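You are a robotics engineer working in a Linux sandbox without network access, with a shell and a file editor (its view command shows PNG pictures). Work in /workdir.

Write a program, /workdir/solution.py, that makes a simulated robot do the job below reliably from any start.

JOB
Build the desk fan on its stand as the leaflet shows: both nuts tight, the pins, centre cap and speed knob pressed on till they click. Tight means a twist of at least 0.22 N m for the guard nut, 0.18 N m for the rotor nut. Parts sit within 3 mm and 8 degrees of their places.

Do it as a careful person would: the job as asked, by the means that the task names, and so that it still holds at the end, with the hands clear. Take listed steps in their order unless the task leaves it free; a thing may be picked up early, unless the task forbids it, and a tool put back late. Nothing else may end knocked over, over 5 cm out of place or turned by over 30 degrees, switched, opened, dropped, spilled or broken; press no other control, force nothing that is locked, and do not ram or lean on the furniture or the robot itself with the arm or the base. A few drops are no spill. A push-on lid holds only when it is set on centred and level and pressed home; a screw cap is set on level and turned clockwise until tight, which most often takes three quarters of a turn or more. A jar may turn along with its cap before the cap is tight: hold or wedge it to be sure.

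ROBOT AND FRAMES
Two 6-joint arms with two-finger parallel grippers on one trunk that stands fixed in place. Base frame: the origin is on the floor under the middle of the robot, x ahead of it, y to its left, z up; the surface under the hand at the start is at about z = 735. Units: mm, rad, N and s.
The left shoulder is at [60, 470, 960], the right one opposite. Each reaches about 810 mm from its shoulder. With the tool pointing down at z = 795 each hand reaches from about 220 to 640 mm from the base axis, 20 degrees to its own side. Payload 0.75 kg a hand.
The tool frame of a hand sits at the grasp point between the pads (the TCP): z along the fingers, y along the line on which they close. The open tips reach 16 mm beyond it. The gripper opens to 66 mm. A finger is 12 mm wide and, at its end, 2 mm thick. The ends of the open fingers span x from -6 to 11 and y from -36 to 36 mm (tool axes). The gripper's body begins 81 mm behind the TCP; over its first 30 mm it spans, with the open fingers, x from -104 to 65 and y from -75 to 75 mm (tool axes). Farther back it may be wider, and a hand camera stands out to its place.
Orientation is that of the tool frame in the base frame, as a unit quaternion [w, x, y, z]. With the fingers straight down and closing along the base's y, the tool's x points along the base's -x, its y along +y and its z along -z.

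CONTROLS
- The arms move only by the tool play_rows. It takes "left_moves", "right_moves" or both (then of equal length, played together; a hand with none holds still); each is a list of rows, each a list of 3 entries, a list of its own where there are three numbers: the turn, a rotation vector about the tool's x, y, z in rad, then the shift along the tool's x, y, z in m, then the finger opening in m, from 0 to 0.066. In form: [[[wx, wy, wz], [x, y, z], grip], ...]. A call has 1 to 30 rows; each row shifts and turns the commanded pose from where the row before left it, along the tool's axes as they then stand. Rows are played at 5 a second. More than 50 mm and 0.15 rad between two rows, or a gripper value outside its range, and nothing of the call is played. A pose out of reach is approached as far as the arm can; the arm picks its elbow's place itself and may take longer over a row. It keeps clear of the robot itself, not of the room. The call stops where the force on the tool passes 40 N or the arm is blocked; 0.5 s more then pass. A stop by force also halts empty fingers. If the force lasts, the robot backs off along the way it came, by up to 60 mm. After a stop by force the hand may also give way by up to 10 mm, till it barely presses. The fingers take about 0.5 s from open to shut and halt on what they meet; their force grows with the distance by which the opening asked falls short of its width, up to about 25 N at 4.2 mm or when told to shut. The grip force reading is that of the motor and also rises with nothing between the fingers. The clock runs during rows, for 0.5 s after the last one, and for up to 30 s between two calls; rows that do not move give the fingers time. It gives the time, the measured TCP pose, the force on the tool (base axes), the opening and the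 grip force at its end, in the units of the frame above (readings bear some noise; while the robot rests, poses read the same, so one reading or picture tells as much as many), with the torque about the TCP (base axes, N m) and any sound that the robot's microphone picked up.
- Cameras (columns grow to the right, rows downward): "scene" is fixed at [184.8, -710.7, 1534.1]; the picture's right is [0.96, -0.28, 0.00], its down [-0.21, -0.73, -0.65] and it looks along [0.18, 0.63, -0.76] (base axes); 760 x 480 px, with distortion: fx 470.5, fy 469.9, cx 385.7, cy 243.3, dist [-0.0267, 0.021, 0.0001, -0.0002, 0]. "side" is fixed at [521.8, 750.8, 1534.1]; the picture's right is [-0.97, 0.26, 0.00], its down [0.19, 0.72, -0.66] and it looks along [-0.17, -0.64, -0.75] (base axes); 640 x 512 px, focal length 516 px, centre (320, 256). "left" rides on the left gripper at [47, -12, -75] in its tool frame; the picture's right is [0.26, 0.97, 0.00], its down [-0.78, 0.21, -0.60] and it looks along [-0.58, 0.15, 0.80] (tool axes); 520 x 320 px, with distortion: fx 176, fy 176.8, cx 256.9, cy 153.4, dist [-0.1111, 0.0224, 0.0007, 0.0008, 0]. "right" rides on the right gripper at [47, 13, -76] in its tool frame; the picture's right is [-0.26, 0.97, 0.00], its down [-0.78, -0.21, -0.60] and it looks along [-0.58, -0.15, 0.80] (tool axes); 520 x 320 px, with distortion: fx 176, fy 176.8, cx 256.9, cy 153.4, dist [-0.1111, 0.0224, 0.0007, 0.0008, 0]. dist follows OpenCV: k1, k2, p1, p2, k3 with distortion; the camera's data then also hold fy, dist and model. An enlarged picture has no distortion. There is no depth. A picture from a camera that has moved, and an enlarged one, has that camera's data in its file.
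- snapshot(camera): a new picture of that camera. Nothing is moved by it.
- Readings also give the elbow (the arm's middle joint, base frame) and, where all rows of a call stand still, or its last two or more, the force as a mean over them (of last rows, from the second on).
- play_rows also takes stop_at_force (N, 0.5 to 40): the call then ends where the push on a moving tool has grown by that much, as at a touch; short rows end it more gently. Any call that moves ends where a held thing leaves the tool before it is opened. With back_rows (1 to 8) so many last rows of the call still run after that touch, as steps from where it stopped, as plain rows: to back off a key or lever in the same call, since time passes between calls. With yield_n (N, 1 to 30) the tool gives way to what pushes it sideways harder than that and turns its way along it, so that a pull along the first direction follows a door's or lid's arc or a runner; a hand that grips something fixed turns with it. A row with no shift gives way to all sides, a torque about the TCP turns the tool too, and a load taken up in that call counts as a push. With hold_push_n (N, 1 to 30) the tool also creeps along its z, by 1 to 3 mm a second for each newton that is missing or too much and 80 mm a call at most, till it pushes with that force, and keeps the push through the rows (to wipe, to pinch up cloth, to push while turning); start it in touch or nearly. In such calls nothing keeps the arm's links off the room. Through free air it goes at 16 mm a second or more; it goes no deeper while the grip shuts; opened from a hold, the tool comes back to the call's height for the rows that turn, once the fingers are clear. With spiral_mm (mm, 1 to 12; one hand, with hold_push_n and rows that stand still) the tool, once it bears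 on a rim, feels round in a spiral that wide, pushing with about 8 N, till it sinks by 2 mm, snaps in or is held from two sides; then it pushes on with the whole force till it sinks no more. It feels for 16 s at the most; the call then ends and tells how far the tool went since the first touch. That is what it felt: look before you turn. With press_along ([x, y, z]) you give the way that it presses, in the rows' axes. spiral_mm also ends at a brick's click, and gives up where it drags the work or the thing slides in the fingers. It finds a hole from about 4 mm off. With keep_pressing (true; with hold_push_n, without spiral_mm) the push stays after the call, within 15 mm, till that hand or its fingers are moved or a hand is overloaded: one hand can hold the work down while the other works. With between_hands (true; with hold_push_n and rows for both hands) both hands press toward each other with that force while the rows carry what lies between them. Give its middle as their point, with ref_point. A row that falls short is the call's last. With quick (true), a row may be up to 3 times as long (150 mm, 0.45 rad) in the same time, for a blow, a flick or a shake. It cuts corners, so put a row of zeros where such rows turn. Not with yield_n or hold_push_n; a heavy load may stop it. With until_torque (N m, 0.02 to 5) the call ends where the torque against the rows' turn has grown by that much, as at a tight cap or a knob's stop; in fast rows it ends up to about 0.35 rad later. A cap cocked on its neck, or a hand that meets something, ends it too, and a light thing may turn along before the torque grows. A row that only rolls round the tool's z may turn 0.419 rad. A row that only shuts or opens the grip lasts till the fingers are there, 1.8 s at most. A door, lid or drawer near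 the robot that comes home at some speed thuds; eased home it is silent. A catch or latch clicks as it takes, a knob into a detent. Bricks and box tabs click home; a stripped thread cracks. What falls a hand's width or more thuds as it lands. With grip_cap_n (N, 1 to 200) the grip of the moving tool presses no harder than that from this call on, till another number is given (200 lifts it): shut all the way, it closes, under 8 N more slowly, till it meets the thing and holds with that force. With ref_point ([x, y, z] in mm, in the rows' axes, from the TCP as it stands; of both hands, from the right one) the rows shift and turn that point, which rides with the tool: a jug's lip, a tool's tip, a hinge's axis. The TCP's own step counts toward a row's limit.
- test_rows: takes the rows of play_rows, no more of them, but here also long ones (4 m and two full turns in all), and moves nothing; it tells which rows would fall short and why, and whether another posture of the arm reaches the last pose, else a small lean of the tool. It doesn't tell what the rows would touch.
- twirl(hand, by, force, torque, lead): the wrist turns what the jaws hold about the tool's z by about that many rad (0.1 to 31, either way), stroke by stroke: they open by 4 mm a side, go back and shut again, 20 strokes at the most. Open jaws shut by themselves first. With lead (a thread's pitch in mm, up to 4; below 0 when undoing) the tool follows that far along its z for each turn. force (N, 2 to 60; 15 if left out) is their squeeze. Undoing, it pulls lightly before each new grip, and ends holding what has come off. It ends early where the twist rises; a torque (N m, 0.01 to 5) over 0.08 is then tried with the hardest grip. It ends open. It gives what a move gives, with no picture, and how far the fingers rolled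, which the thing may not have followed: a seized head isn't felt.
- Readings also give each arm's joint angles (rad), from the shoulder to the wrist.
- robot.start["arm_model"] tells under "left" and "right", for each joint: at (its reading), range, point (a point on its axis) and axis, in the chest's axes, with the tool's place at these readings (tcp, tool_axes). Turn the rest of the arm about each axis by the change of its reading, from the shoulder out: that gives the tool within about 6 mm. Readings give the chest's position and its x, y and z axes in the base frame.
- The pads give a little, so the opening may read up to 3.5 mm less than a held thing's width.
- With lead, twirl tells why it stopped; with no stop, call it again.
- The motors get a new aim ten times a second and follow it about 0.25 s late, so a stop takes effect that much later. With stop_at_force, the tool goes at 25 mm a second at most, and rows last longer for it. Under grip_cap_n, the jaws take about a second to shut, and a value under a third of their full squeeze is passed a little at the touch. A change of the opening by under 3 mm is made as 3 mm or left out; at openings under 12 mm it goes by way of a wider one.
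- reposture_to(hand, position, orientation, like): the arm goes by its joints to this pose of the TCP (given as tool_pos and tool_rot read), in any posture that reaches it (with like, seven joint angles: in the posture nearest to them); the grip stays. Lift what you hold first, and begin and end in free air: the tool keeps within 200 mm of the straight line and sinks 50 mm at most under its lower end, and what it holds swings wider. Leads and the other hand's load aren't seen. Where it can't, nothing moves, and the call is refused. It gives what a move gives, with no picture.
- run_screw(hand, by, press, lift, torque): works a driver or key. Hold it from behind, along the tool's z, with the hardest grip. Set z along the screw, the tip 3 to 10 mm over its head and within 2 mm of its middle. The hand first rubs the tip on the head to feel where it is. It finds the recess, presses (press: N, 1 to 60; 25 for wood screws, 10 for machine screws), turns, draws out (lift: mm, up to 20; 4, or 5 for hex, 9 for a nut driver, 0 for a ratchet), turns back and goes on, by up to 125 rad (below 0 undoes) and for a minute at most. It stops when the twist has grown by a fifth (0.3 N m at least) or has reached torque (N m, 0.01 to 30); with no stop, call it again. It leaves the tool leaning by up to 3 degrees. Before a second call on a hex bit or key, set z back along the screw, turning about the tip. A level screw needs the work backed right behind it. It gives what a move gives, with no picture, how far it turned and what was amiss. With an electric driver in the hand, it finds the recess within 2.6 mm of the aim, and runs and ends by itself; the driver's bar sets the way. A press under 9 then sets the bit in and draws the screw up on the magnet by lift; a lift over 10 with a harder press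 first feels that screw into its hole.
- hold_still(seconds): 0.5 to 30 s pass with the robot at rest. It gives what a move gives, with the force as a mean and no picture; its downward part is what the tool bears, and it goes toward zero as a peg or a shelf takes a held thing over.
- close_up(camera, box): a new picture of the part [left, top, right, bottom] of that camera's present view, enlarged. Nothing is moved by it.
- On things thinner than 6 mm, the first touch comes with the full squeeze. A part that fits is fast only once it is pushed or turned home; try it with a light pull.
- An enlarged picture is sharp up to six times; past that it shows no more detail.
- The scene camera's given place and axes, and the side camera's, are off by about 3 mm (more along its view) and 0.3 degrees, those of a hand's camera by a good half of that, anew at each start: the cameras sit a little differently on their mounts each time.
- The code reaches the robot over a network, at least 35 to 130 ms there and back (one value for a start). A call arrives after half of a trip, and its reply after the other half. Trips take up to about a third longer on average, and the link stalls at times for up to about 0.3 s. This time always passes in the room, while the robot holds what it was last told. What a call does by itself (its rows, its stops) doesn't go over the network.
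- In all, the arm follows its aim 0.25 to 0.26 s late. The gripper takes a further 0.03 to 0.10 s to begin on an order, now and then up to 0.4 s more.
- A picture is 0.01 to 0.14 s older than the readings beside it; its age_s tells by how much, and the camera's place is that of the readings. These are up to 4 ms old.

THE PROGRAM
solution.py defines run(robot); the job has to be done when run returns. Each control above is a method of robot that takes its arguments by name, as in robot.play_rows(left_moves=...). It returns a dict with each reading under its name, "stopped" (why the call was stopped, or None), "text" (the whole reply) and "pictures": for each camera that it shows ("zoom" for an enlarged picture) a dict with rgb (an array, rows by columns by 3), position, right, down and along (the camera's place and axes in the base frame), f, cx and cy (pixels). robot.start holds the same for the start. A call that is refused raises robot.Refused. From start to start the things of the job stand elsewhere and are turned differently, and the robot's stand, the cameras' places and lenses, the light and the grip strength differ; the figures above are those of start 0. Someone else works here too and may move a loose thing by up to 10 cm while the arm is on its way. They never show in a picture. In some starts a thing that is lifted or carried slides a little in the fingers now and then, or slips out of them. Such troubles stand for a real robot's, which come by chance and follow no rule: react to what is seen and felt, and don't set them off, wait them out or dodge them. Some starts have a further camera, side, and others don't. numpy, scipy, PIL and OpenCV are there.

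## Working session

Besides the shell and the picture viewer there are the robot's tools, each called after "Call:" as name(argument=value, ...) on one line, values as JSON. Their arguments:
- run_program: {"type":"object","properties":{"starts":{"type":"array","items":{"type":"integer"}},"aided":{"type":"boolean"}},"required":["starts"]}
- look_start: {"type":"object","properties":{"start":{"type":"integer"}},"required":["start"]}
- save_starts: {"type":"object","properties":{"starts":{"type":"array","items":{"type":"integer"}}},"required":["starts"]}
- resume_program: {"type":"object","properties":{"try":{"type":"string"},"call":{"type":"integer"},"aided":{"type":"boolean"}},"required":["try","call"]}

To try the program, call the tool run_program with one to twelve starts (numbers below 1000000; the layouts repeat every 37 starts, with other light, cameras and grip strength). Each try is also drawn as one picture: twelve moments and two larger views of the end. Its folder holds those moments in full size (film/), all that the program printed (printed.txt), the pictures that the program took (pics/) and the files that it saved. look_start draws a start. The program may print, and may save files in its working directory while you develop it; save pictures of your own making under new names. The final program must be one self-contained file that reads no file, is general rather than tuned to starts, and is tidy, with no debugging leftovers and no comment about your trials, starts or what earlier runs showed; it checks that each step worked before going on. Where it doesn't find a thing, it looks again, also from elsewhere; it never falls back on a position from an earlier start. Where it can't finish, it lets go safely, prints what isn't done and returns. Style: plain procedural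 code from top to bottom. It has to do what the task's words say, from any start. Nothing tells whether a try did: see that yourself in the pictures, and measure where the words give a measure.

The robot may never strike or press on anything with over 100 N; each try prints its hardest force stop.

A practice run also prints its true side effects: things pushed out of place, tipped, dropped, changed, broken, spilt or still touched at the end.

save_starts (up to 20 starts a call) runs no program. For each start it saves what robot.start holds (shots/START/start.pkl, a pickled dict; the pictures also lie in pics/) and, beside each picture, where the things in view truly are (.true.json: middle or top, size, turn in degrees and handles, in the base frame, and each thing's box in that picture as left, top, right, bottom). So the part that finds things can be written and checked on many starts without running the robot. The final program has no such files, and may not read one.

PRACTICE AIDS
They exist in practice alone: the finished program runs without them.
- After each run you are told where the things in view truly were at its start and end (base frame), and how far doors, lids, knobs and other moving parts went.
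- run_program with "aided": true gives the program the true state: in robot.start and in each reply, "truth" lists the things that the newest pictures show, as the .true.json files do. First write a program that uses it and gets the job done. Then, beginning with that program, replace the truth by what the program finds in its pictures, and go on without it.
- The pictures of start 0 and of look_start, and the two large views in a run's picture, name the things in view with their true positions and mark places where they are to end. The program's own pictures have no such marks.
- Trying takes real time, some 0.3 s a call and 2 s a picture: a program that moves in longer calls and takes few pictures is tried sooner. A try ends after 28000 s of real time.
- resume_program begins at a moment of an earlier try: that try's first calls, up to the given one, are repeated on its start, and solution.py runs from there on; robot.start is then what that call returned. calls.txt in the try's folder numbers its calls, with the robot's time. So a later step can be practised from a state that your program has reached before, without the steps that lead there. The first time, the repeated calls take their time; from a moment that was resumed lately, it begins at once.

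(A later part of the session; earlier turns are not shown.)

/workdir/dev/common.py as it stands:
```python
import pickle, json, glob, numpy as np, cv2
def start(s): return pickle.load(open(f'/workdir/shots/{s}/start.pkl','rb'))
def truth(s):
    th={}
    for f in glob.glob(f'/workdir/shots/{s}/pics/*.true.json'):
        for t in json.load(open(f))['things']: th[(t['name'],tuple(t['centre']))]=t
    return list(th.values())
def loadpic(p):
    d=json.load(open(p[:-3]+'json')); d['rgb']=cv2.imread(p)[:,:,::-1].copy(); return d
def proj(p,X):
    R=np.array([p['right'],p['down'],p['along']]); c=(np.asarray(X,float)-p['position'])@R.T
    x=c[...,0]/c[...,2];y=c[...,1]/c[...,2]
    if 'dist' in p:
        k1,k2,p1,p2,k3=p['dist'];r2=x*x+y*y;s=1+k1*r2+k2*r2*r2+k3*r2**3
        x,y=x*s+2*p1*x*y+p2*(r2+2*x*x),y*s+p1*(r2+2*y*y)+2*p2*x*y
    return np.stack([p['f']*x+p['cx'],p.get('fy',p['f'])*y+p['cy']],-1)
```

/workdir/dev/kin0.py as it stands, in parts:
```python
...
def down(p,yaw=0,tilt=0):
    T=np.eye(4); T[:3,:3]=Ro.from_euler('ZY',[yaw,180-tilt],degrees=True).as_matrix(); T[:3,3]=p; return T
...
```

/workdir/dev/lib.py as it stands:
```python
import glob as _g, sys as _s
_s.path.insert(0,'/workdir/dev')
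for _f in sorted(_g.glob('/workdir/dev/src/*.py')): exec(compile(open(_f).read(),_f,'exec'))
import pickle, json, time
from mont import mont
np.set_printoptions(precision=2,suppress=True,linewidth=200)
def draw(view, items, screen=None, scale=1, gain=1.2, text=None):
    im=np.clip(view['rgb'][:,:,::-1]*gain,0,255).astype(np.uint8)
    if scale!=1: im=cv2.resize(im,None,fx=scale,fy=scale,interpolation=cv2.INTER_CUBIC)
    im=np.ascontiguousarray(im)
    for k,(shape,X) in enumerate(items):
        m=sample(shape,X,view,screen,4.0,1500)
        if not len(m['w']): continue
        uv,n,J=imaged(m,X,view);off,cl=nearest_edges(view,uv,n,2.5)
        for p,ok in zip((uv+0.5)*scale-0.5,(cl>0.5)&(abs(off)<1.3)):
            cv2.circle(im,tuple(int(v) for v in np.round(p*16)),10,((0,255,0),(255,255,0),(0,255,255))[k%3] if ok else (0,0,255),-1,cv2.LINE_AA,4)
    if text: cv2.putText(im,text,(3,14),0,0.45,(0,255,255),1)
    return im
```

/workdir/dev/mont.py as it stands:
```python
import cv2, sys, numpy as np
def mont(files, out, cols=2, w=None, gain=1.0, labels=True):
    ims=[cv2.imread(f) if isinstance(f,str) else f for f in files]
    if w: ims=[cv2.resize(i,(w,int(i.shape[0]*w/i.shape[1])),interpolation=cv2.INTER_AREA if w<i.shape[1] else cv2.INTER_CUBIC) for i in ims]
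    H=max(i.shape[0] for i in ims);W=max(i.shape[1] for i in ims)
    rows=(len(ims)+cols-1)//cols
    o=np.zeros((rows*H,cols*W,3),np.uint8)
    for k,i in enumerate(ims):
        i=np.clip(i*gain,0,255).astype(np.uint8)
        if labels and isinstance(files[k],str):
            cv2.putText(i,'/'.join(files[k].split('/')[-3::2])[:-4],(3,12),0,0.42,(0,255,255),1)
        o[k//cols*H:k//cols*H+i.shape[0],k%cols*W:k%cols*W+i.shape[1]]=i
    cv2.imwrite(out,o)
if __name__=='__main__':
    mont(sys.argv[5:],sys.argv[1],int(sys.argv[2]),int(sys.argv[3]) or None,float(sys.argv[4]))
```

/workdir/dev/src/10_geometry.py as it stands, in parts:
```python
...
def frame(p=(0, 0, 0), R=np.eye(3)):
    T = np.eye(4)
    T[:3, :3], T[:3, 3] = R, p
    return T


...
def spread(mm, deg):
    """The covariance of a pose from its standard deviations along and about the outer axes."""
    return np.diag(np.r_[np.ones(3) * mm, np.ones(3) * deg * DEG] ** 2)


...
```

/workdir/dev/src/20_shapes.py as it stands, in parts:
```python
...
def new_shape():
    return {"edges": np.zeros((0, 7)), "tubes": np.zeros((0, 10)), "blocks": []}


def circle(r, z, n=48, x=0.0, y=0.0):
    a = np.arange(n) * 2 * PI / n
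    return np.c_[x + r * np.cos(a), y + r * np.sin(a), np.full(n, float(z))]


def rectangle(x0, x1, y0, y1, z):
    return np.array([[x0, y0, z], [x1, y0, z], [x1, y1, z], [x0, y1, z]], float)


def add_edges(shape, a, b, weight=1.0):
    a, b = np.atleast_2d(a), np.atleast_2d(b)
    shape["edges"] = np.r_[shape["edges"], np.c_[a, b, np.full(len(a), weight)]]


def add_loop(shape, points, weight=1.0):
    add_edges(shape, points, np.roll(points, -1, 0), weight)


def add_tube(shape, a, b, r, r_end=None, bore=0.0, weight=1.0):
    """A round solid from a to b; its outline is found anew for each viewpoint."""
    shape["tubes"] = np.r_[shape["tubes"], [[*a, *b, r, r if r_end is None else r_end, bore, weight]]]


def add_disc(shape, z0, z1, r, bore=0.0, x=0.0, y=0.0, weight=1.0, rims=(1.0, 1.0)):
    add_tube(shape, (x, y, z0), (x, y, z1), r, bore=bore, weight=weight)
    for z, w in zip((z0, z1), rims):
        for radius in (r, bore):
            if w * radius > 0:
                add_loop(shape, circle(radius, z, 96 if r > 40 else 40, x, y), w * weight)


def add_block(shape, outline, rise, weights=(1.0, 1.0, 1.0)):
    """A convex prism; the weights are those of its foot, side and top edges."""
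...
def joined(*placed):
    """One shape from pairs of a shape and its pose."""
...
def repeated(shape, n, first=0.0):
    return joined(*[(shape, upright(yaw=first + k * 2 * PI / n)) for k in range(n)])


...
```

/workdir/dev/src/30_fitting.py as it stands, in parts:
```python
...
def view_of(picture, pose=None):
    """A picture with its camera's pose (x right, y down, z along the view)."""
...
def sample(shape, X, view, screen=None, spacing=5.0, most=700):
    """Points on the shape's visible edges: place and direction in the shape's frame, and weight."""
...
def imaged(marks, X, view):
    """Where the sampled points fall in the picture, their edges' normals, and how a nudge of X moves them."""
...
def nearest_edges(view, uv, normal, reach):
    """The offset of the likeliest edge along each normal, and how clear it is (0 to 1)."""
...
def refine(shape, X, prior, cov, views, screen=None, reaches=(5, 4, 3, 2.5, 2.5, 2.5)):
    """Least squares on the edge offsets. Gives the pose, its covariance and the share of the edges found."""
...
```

```bash
cd /workdir/dev; export OMP_NUM_THREADS=1 OPENBLAS_NUM_THREADS=1; cat > src/25_parts.py <<'EOF'
# ---------------------------------------------------------------- the parts (mm; z is the fan's axis, 0 at the foot)

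def stand_shape():
    stand, vent, post = new_shape(), new_shape(), new_shape()
    arc = circle(34.1, 0, 16)
    corners = ((33.6, 30.6), (-33.6, 30.6), (-33.6, -100.6), (33.6, -100.6))
    foot = np.array([arc[(4 * k + i) % 16] + (x, y, 0) for k, (x, y) in enumerate(corners) for i in range(5)])
    add_block(stand, foot, (0, 0, 17.2), (0.5, 0, 1))
    add_disc(stand, 60, 93.7, 37.85, rims=(0, 1))
    add_block(stand, rectangle(-17.7, 17.7, -17.7, 17.7, 94.4), (0, 0, 3.3), (2, 2, 2))
    add_disc(stand, 97.7, 109.5, 16, rims=(0, 1), weight=2)
    add_disc(stand, 109.5, 118.7, 5.95, rims=(0, 0), weight=2)
    add_block(stand, rectangle(-4.2, 4.2, -4.2, 4.2, 118.7), (0, 0, 17.7), (1, 2, 1))
    add_disc(stand, 136.4, 166, 3.95, rims=(0, 0), weight=2)
    add_loop(stand, circle(3, 167, 24), 2)
    add_disc(stand, 19.2, 28.2, 2.95, y=-112.1, weight=3)
    add_loop(vent, rectangle(-1.55, 1.55, 71.5, 84.5, 38.2)[:, [2, 0, 1]])
    add_block(post, rectangle(40.7, 50.8, -13, 13, 19.2), (0, 0, 49.6), (0, 0.4, 0.4))
    add_loop(post, circle(9.3, 51.6, 24)[:, [2, 0, 1]] + (0, 0, 54.5))
    return joined((stand, np.eye(4)), (repeated(vent, 18, 10 * DEG), np.eye(4)), (repeated(post, 2), np.eye(4)))


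def guard_shape(centre, wire, lug_foot, lug_top):
    """The centre piece with 24 wires, each bent once, and four lugs."""
    spoke, lug = new_shape(), new_shape()
    for a, b in zip(wire, wire[1:]):
        add_tube(spoke, (a[0], 0, a[1]), (b[0], 0, b[1]), 1.06, weight=0.3)
    add_block(lug, rectangle(91, 109.55, -8.1, 8.1, lug_foot), (0, 0, lug_top - lug_foot - 1), (0, 0, 0))
    foot, top = (rectangle(91, 109.55, -8.1, 8.1, z) for z in (lug_foot, lug_top))
    add_edges(lug, np.r_[foot[:3], top[:3], foot[1:3]], np.r_[foot[1:], top[1:], top[1:3]], 3)
    for half, z in ((3.8, lug_top), (2.82, lug_top - 1)):
        add_loop(lug, rectangle(100 - half, 100 + half, -half, half, z), 2)
    return joined((centre, np.eye(4)), (repeated(spoke, 24, 7.5 * DEG), np.eye(4)),
                  (repeated(lug, 4, PI / 4), np.eye(4)))


def rear_guard_shape():
    shape = new_shape()
    add_disc(shape, 30.5, 44.5, 91.05, 86.9)
    add_tube(shape, (0, 0, 0), (0, 0, 3.5), 36.05, bore=23)
    add_loop(shape, circle(36.05, 3.5))
    add_loop(shape, rectangle(-18.5, 18.5, -18.5, 18.5, 3.5), 3)
    return guard_shape(shape, ((36, 2.55), (77.8, 9.55), (88.4, 30.5)), 36.5, 44.5)


def front_guard_shape():
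    shape = new_shape()
    add_disc(shape, 5, 17, 91.05, 86.9)
    add_disc(shape, 0.2, 5, 86, 83.4, rims=(0.5, 0), weight=0.5)
    add_loop(shape, circle(83.4, 5, 96), 0.5)
    add_disc(shape, 44.7, 60.5, 21.9, rims=(0.5, 1), weight=2)
    add_disc(shape, 60.5, 66.7, 4.85, weight=2)
    return guard_shape(shape, ((21.9, 47.9), (75.6, 38.2), (88.4, 17)), 5, 11)


def round_shape(r, height, bore=0.0, crown=None, shoulder=1.0):
    """A ring or a puck; crown is the radius and height of a bevelled top."""
    shape = new_shape()
    add_disc(shape, 0, height, r, bore, rims=(1, shoulder))
    if crown:
        add_tube(shape, (0, 0, height), (0, 0, crown[1]), r, crown[0], weight=0.5)
        add_loop(shape, circle(*crown), 1.3 - shoulder)
    return shape


def cover_shape():
    shape = round_shape(26.05, 15)
    add_loop(shape, circle(4.4, 15, 24), 2)
    return shape


def hub_shape():
    shape, slot = round_shape(26.05, 18, shoulder=0), new_shape()
    add_loop(shape, rectangle(-4.35, 4.35, -4.35, 4.35, 18), 2)
    half = np.array([[13.5, 6, 18], [20.5, 6, 18], [20.5, 2.4, 18], [25.95, 2.4, 18], [25.95, 2.4, 3.9]])
    line = np.r_[half[::-1] * (1, -1, 1), half]
    add_loop(slot, line, 1.5)
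    rim = circle(26.05, 18, 68)[1:17]
    add_edges(slot, rim[:-1], rim[1:], 1.5)
    return joined((shape, np.eye(4)), (repeated(slot, 4), np.eye(4)))


def blade_shape():
    """The root stands at the origin and the paddle points along x."""
    shape, paddle = new_shape(), new_shape()
    add_block(shape, rectangle(-3.2, 3.2, -5.55, 5.55, 0), (0, 0, 25.9), (2, 2, 2))
    add_block(shape, rectangle(3.2, 27.7, -1.77, 1.77, 0), (0, 0, 12.8), (0.5, 0.5, 1))
    outline = [(19.1, -17.5), (20.9, -19.9), (43.6, -27.4), (50.8, -25.8), (56.5, -19.7), (60.9, -12.4), (59.6, 6.8),
               (57.2, 11.9), (52.1, 15.5), (39.1, 17.4), (20.5, 7.3), (19.1, 5.2)]
    add_block(paddle, np.c_[outline, np.full(12, -0.56)], (0, 0, 1.12), (1, 0, 1))
    return joined((shape, np.eye(4)), (paddle, frame((0, 0, 11.1), rot((21.4 * DEG, 0, 0)))))


def pin_shape():
    """The origin is under the head and the shank points down."""
    shape = round_shape(6.45, 11.6)
    add_disc(shape, -11, 0, 2.15, rims=(0, 0))
    add_tube(shape, (0, 0, -13.5), (0, 0, -11), 0.95, 2.15)
    add_loop(shape, circle(0.95, -13.5, 12))
    return shape


SHAPES = {
    "stand": stand_shape(), "knob": round_shape(13.1, 14, crown=(11.8, 14.9), shoulder=0),
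    "rear guard": rear_guard_shape(), "guard nut": round_shape(25.05, 12, 16.45), "spacer": round_shape(10, 10, 6.45),
    "hub": hub_shape(), "blade": blade_shape(), "cover": cover_shape(),
    "rotor nut": round_shape(14.05, 15.5, crown=(8, 19.7)), "front guard": front_guard_shape(), "pin": pin_shape(),
    "cap": round_shape(19, 7.5, crown=(17.5, 10.3), shoulder=0.4)}


EOF
cat > finger.py <<'EOF'
from lib import *
from common import start
from scipy.optimize import least_squares
def tool(r,h):
    q=r[h+'_tool_rot'];return frame(r[h+'_tool_pos'],Rotation.from_quat([*q[1:],q[0]]).as_matrix())
V=[]
for s in range(20):
    st=start(s)
    for h in ('left','right'):
        p=st['pictures'][h];v=view_of(p);M=inv(tool(st,h))@v['pose']
        if s<3: print(h,M[:3,3],M[:3,:3].T.ravel().round(3))
        K=np.array([[p['f'],0,p['cx']-.5],[0,p['fy'],p['cy']-.5],[0,0,1]]);K2=np.array([[300,0,259.5],[0,300,159.5],[0,0,1.]])
        im=cv2.undistort(p['rgb'],K,p['dist'],None,K2)
        V.append((view_of(dict(rgb=im,f=300,cx=260,cy=160),M),st[h+'_grip_width']))
def model(p,g):
    s=new_shape();P=np.array(p).reshape(-1,3)+[0,g/2,0]
    for sg in (1,-1):
        Q=P*[1,sg,1];add_edges(s,Q[:-1],Q[1:])
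    return s
p=np.array([16,19,-20, 7.5,1,15.5, -2.5,0,15.5, -20,3,-25.]);p0=p.copy()
F=[np.eye(4) for v in V];cov=spread(1.7,0.17)
for it,reach in enumerate((12,9,6,4,3,3,3)):
    n=len(p);H=np.eye(n)/9;g=(p0-p)/9;H[2,2]=H[11,11]=1e4;ms=[]
    for j,(v,w) in enumerate(V):
        s=model(p,w);r=refine(s,F[j],np.eye(4),cov,[v],reaches=(reach,reach*.7,3));X=F[j]=r['pose'];ms.append(r['match'])
        m=sample(s,X,v);uv,nn,J=imaged(m,X,v);J=np.einsum('ni,nij->nj',nn,J);off,cl=nearest_edges(v,uv,nn,reach);K=[]
        for k in range(n):
            e=model(p+np.eye(n)[k],w)['edges'][m['index']];P=e[:,:3]*(1-m['share'])+e[:,3:6]*m['share'];K.append(((P-m['P'])*J[:,:3]).sum(1))
        K=np.array(K).T;ww=cl/(1+(off/(.5*reach))**2)**2;st=np.linalg.inv(cov);A=(J.T*ww)@J+st;B=(J.T*ww)@K;b=(J.T*ww)@off+st@gap(X,np.eye(4))
        H+=(K.T*ww)@K-B.T@np.linalg.solve(A,B);g+=(K.T*ww)@off-B.T@np.linalg.solve(A,b)
    p=p+np.linalg.solve(H,g)
print(p.reshape(-1,3),np.percentile(ms,[10,50,90]));d=np.array([X[:3,3] for X in F]);print(d.mean(0),d.std(0))
mont([draw(V[j][0],[(model(p,V[j][1]),F[j])],gain=2) for j in (0,1,7)],'/workdir/view/a.png',3)
EOF
python3 finger.py
```

```text
left [ 47.74 -12.28 -76.28] [ 0.26  0.97  0.   -0.78  0.21 -0.6  -0.58  0.15  0.8 ]
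right [ 45.93  13.12 -75.67] [-0.26  0.97  0.   -0.78 -0.2  -0.6  -0.58 -0.15  0.8 ]
left [ 46.17 -12.12 -76.32] [ 0.26  0.97 -0.   -0.78  0.2  -0.6  -0.58  0.15  0.8 ]
right [ 47.61  11.78 -75.47] [-0.26  0.97  0.   -0.78 -0.21 -0.6  -0.58 -0.15  0.8 ]
left [ 45.87 -12.03 -76.37] [ 0.26  0.97 -0.   -0.78  0.2  -0.6  -0.58  0.16  0.8 ]
right [ 47.81  11.47 -75.56] [-0.26  0.97 -0.   -0.78 -0.21 -0.6  -0.58 -0.15  0.8 ]
[[ 15.76  15.7  -20.  ]
 [  8.38   0.22  16.16]
 [ -1.13  -0.3   14.73]
 [-15.07   3.44 -25.  ]] [0.58 0.98 1.  ]
[ 0.08  0.1  -0.09] [1.25 1.18 1.6 ]
```

View /workdir/view/a.png

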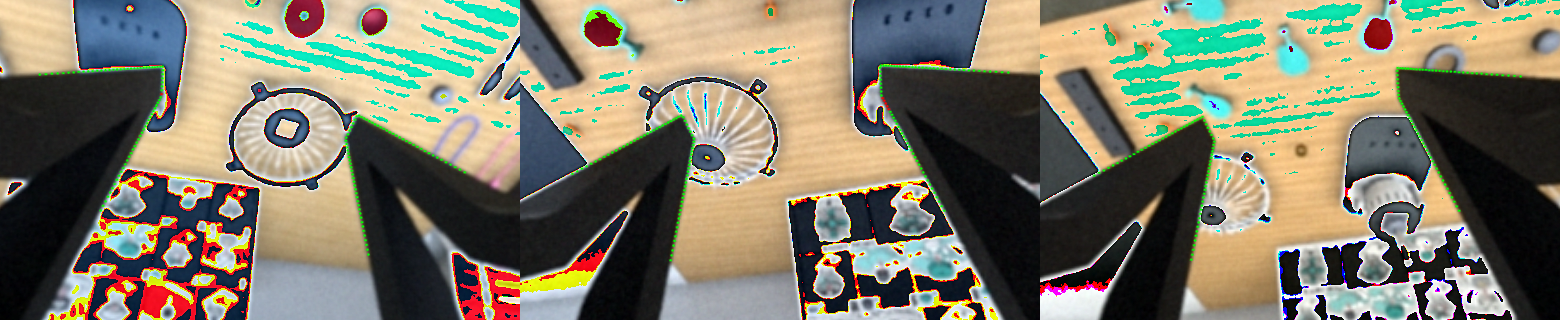

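```bash
cd /workdir; ls; ls dev dev/src; wc -l dev/src/*; cat dev/src/00_head.py dev/src/10_geometry.py dev/src/20_shapes.py
```

```text
dev
pics
runs
shots
solution.py
start0
view
dev:
b2.py
b3.py
b3.txt
b4.py
bundle.py
common.py
finger.py
kin0.py
leaflet.py
lib.py
mont.py
ov.py
params.json
params0.json
pmodels.py
src
tab.py
top.py
v.py

dev/src:
00_head.py
10_geometry.py
20_shapes.py
25_parts.py
30_fitting.py
   12 dev/src/00_head.py
   70 dev/src/10_geometry.py
  108 dev/src/20_shapes.py
  110 dev/src/25_parts.py
  172 dev/src/30_fitting.py
  472 total
"""Builds the desk fan as its leaflet shows."""
import itertools

import cv2
import numpy as np
from numpy.linalg import norm
from scipy.spatial.transform import Rotation

PI, DEG = np.pi, np.pi / 180
EDGE_NOISE = 1.0  # px


# ---------------------------------------------------------------- poses (4 x 4, mm)

def rot(vector):
    return cv2.Rodrigues(np.array(vector, float))[0]


def rotvec(R):
    return Rotation.from_matrix(R[:3, :3]).as_rotvec()


def frame(p=(0, 0, 0), R=np.eye(3)):
    T = np.eye(4)
    T[:3, :3], T[:3, 3] = R, p
    return T


def upright(x=0.0, y=0.0, z=0.0, yaw=0.0):
    return frame((x, y, z), rot((0, 0, yaw)))


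def inv(T):
    return frame(-T[:3, :3].T @ T[:3, 3], T[:3, :3].T)


def apply(T, points):
    return np.asarray(points, float) @ T[:3, :3].T + T[:3, 3]


def moved(T, shift):
    return frame(T[:3, 3] + shift, T[:3, :3])


def nudged(T, step):
    """T shifted by step[:3] and turned about its own origin by step[3:], both in the outer axes."""
    return frame(T[:3, 3] + step[:3], rot(step[3:]) @ T[:3, :3])


def gap(A, B):
    """The step that nudges A to B."""
    return np.r_[B[:3, 3] - A[:3, 3], rotvec(B[:3, :3] @ A[:3, :3].T)]


def unit(v):
    return v / np.maximum(norm(v, axis=-1, keepdims=True), 1e-9)


def wrap(angle, period=2 * PI):
    return (angle + period / 2) % period - period / 2


def yaw_of(T):
    return np.arctan2(T[1, 0] - T[0, 1], T[0, 0] + T[1, 1])


def lean_of(T):
    return np.arccos(np.clip(T[2, 2], -1, 1))


def spread(mm, deg):
    """The covariance of a pose from its standard deviations along and about the outer axes."""
    return np.diag(np.r_[np.ones(3) * mm, np.ones(3) * deg * DEG] ** 2)


def carried(cov, arm):
    """The covariance of a pose that rides at the end of the vector arm."""
    A = np.eye(6)
    A[:3, 3:] = np.cross(np.eye(3), arm).T
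    return A @ cov @ A.T


# ---------------------------------------------------------------- shapes: edges to look for, solids that hide them

def new_shape():
    return {"edges": np.zeros((0, 7)), "tubes": np.zeros((0, 10)), "blocks": []}


def circle(r, z, n=48, x=0.0, y=0.0):
    a = np.arange(n) * 2 * PI / n
    return np.c_[x + r * np.cos(a), y + r * np.sin(a), np.full(n, float(z))]


def rectangle(x0, x1, y0, y1, z):
    return np.array([[x0, y0, z], [x1, y0, z], [x1, y1, z], [x0, y1, z]], float)


def add_edges(shape, a, b, weight=1.0):
    a, b = np.atleast_2d(a), np.atleast_2d(b)
    shape["edges"] = np.r_[shape["edges"], np.c_[a, b, np.full(len(a), weight)]]


def add_loop(shape, points, weight=1.0):
    add_edges(shape, points, np.roll(points, -1, 0), weight)


def add_tube(shape, a, b, r, r_end=None, bore=0.0, weight=1.0):
    """A round solid from a to b; its outline is found anew for each viewpoint."""
    shape["tubes"] = np.r_[shape["tubes"], [[*a, *b, r, r if r_end is None else r_end, bore, weight]]]


def add_disc(shape, z0, z1, r, bore=0.0, x=0.0, y=0.0, weight=1.0, rims=(1.0, 1.0)):
    add_tube(shape, (x, y, z0), (x, y, z1), r, bore=bore, weight=weight)
    for z, w in zip((z0, z1), rims):
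        for radius in (r, bore):
            if w * radius > 0:
                add_loop(shape, circle(radius, z, 96 if r > 40 else 40, x, y), w * weight)


def add_block(shape, outline, rise, weights=(1.0, 1.0, 1.0)):
    """A convex prism; the weights are those of its foot, side and top edges."""
    top = outline + rise
    for w, a, b in zip(weights, (outline, outline, top), (np.roll(outline, -1, 0), top, np.roll(top, -1, 0))):
        if w > 0:
            add_edges(shape, a, b, w)
    up = unit(np.cross(outline - outline.mean(0), np.roll(outline, -1, 0) - outline).sum(0))
    normals = np.r_[unit(np.cross(np.roll(outline, -1, 0) - outline, rise)), [up, up]]
    on_face = np.r_[outline, [outline[0], top[0]]]
    normals *= np.sign(((on_face - (outline + top).mean(0) / 2) * normals).sum(1))[:, None]
    shape["blocks"].append(np.c_[normals, (normals * on_face).sum(1)])


def joined(*placed):
    """One shape from pairs of a shape and its pose."""
    whole = new_shape()
    for shape, T in placed:
        for key in ("edges", "tubes"):
            rows = shape[key]
            whole[key] = np.r_[whole[key], np.c_[apply(T, rows[:, :3]), apply(T, rows[:, 3:6]), rows[:, 6:]]]
        for planes in shape["blocks"]:
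            normals = planes[:, :3] @ T[:3, :3].T
            whole["blocks"].append(np.c_[normals, planes[:, 3] + normals @ T[:3, 3]])
    return whole


def repeated(shape, n, first=0.0):
    return joined(*[(shape, upright(yaw=first + k * 2 * PI / n)) for k in range(n)])


def outline_from(shape, eye):
    """The shape's edges together with the outlines of its tubes as seen from eye."""
    t = shape["tubes"]
    axis = unit(t[:, 3:6] - t[:, :3])
    out = eye - t[:, :3]
    ahead = (out * axis).sum(1, keepdims=True)
    out = out - ahead * axis
    r_at_eye = t[:, 6:7] + (t[:, 7:8] - t[:, 6:7]) * ahead / norm(t[:, 3:6] - t[:, :3], axis=1, keepdims=True)
    cos = r_at_eye / np.maximum(norm(out, axis=1, keepdims=True), 1e-6)
    weight = t[:, 9:10] * (abs(cos) < 1)
    sides = []
    for sign in (-1, 1):
        n = cos * unit(out) + sign * np.sqrt(np.maximum(1 - cos ** 2, 0)) * np.cross(axis, unit(out))
        sides.append(np.c_[t[:, :3] + n * t[:, 6:7], t[:, 3:6] + n * t[:, 7:8], weight])
    return np.concatenate([shape["edges"]] + sides)


def hidden(shape, points, eye, grow=-0.2):
    """Which points the shape's solids, grown by so many mm, hide from eye."""
    ray = eye - points
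    out = np.zeros(len(points), bool)
    with np.errstate(all="ignore"):
        for planes in shape["blocks"]:
            rate = ray @ planes[:, :3].T
            t = (planes[:, 3] + grow - points @ planes[:, :3].T) / rate
            out |= np.where(rate < 0, t, 0).max(1, initial=0) < np.where(rate >= 0, t, 1).min(1, initial=1)
        t = shape["tubes"]
        axis, length = unit(t[:, 3:6] - t[:, :3]), norm(t[:, 3:6] - t[:, :3], axis=1)
        along, rate = points @ axis.T - (t[:, :3] * axis).sum(1), ray @ axis.T
        ends = (-grow - along) / rate, (length + grow - along) / rate
        a = (ray ** 2).sum(1)[:, None] - rate ** 2
        b = ((points * ray).sum(1)[:, None] - ray @ t[:, :3].T - along * rate) / a
        c = (points ** 2).sum(1)[:, None] - 2 * points @ t[:, :3].T + (t[:, :3] ** 2).sum(1) - along ** 2
        half = np.sqrt(b ** 2 - (c - (t[:, 6:8].min(1) + grow) ** 2) / a)
        enter = np.maximum(np.maximum(np.minimum(*ends), -b - half), 0)
        leave = np.minimum(np.minimum(np.maximum(*ends), -b + half), 1)
        half = np.sqrt(b ** 2 - (c - (t[:, 8] - grow) ** 2) / a)
        through = (t[:, 8] > 0) & (enter > -b - half) & (leave < -b + half)
    return out | ((enter < leave) & ~through).any(1)
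```

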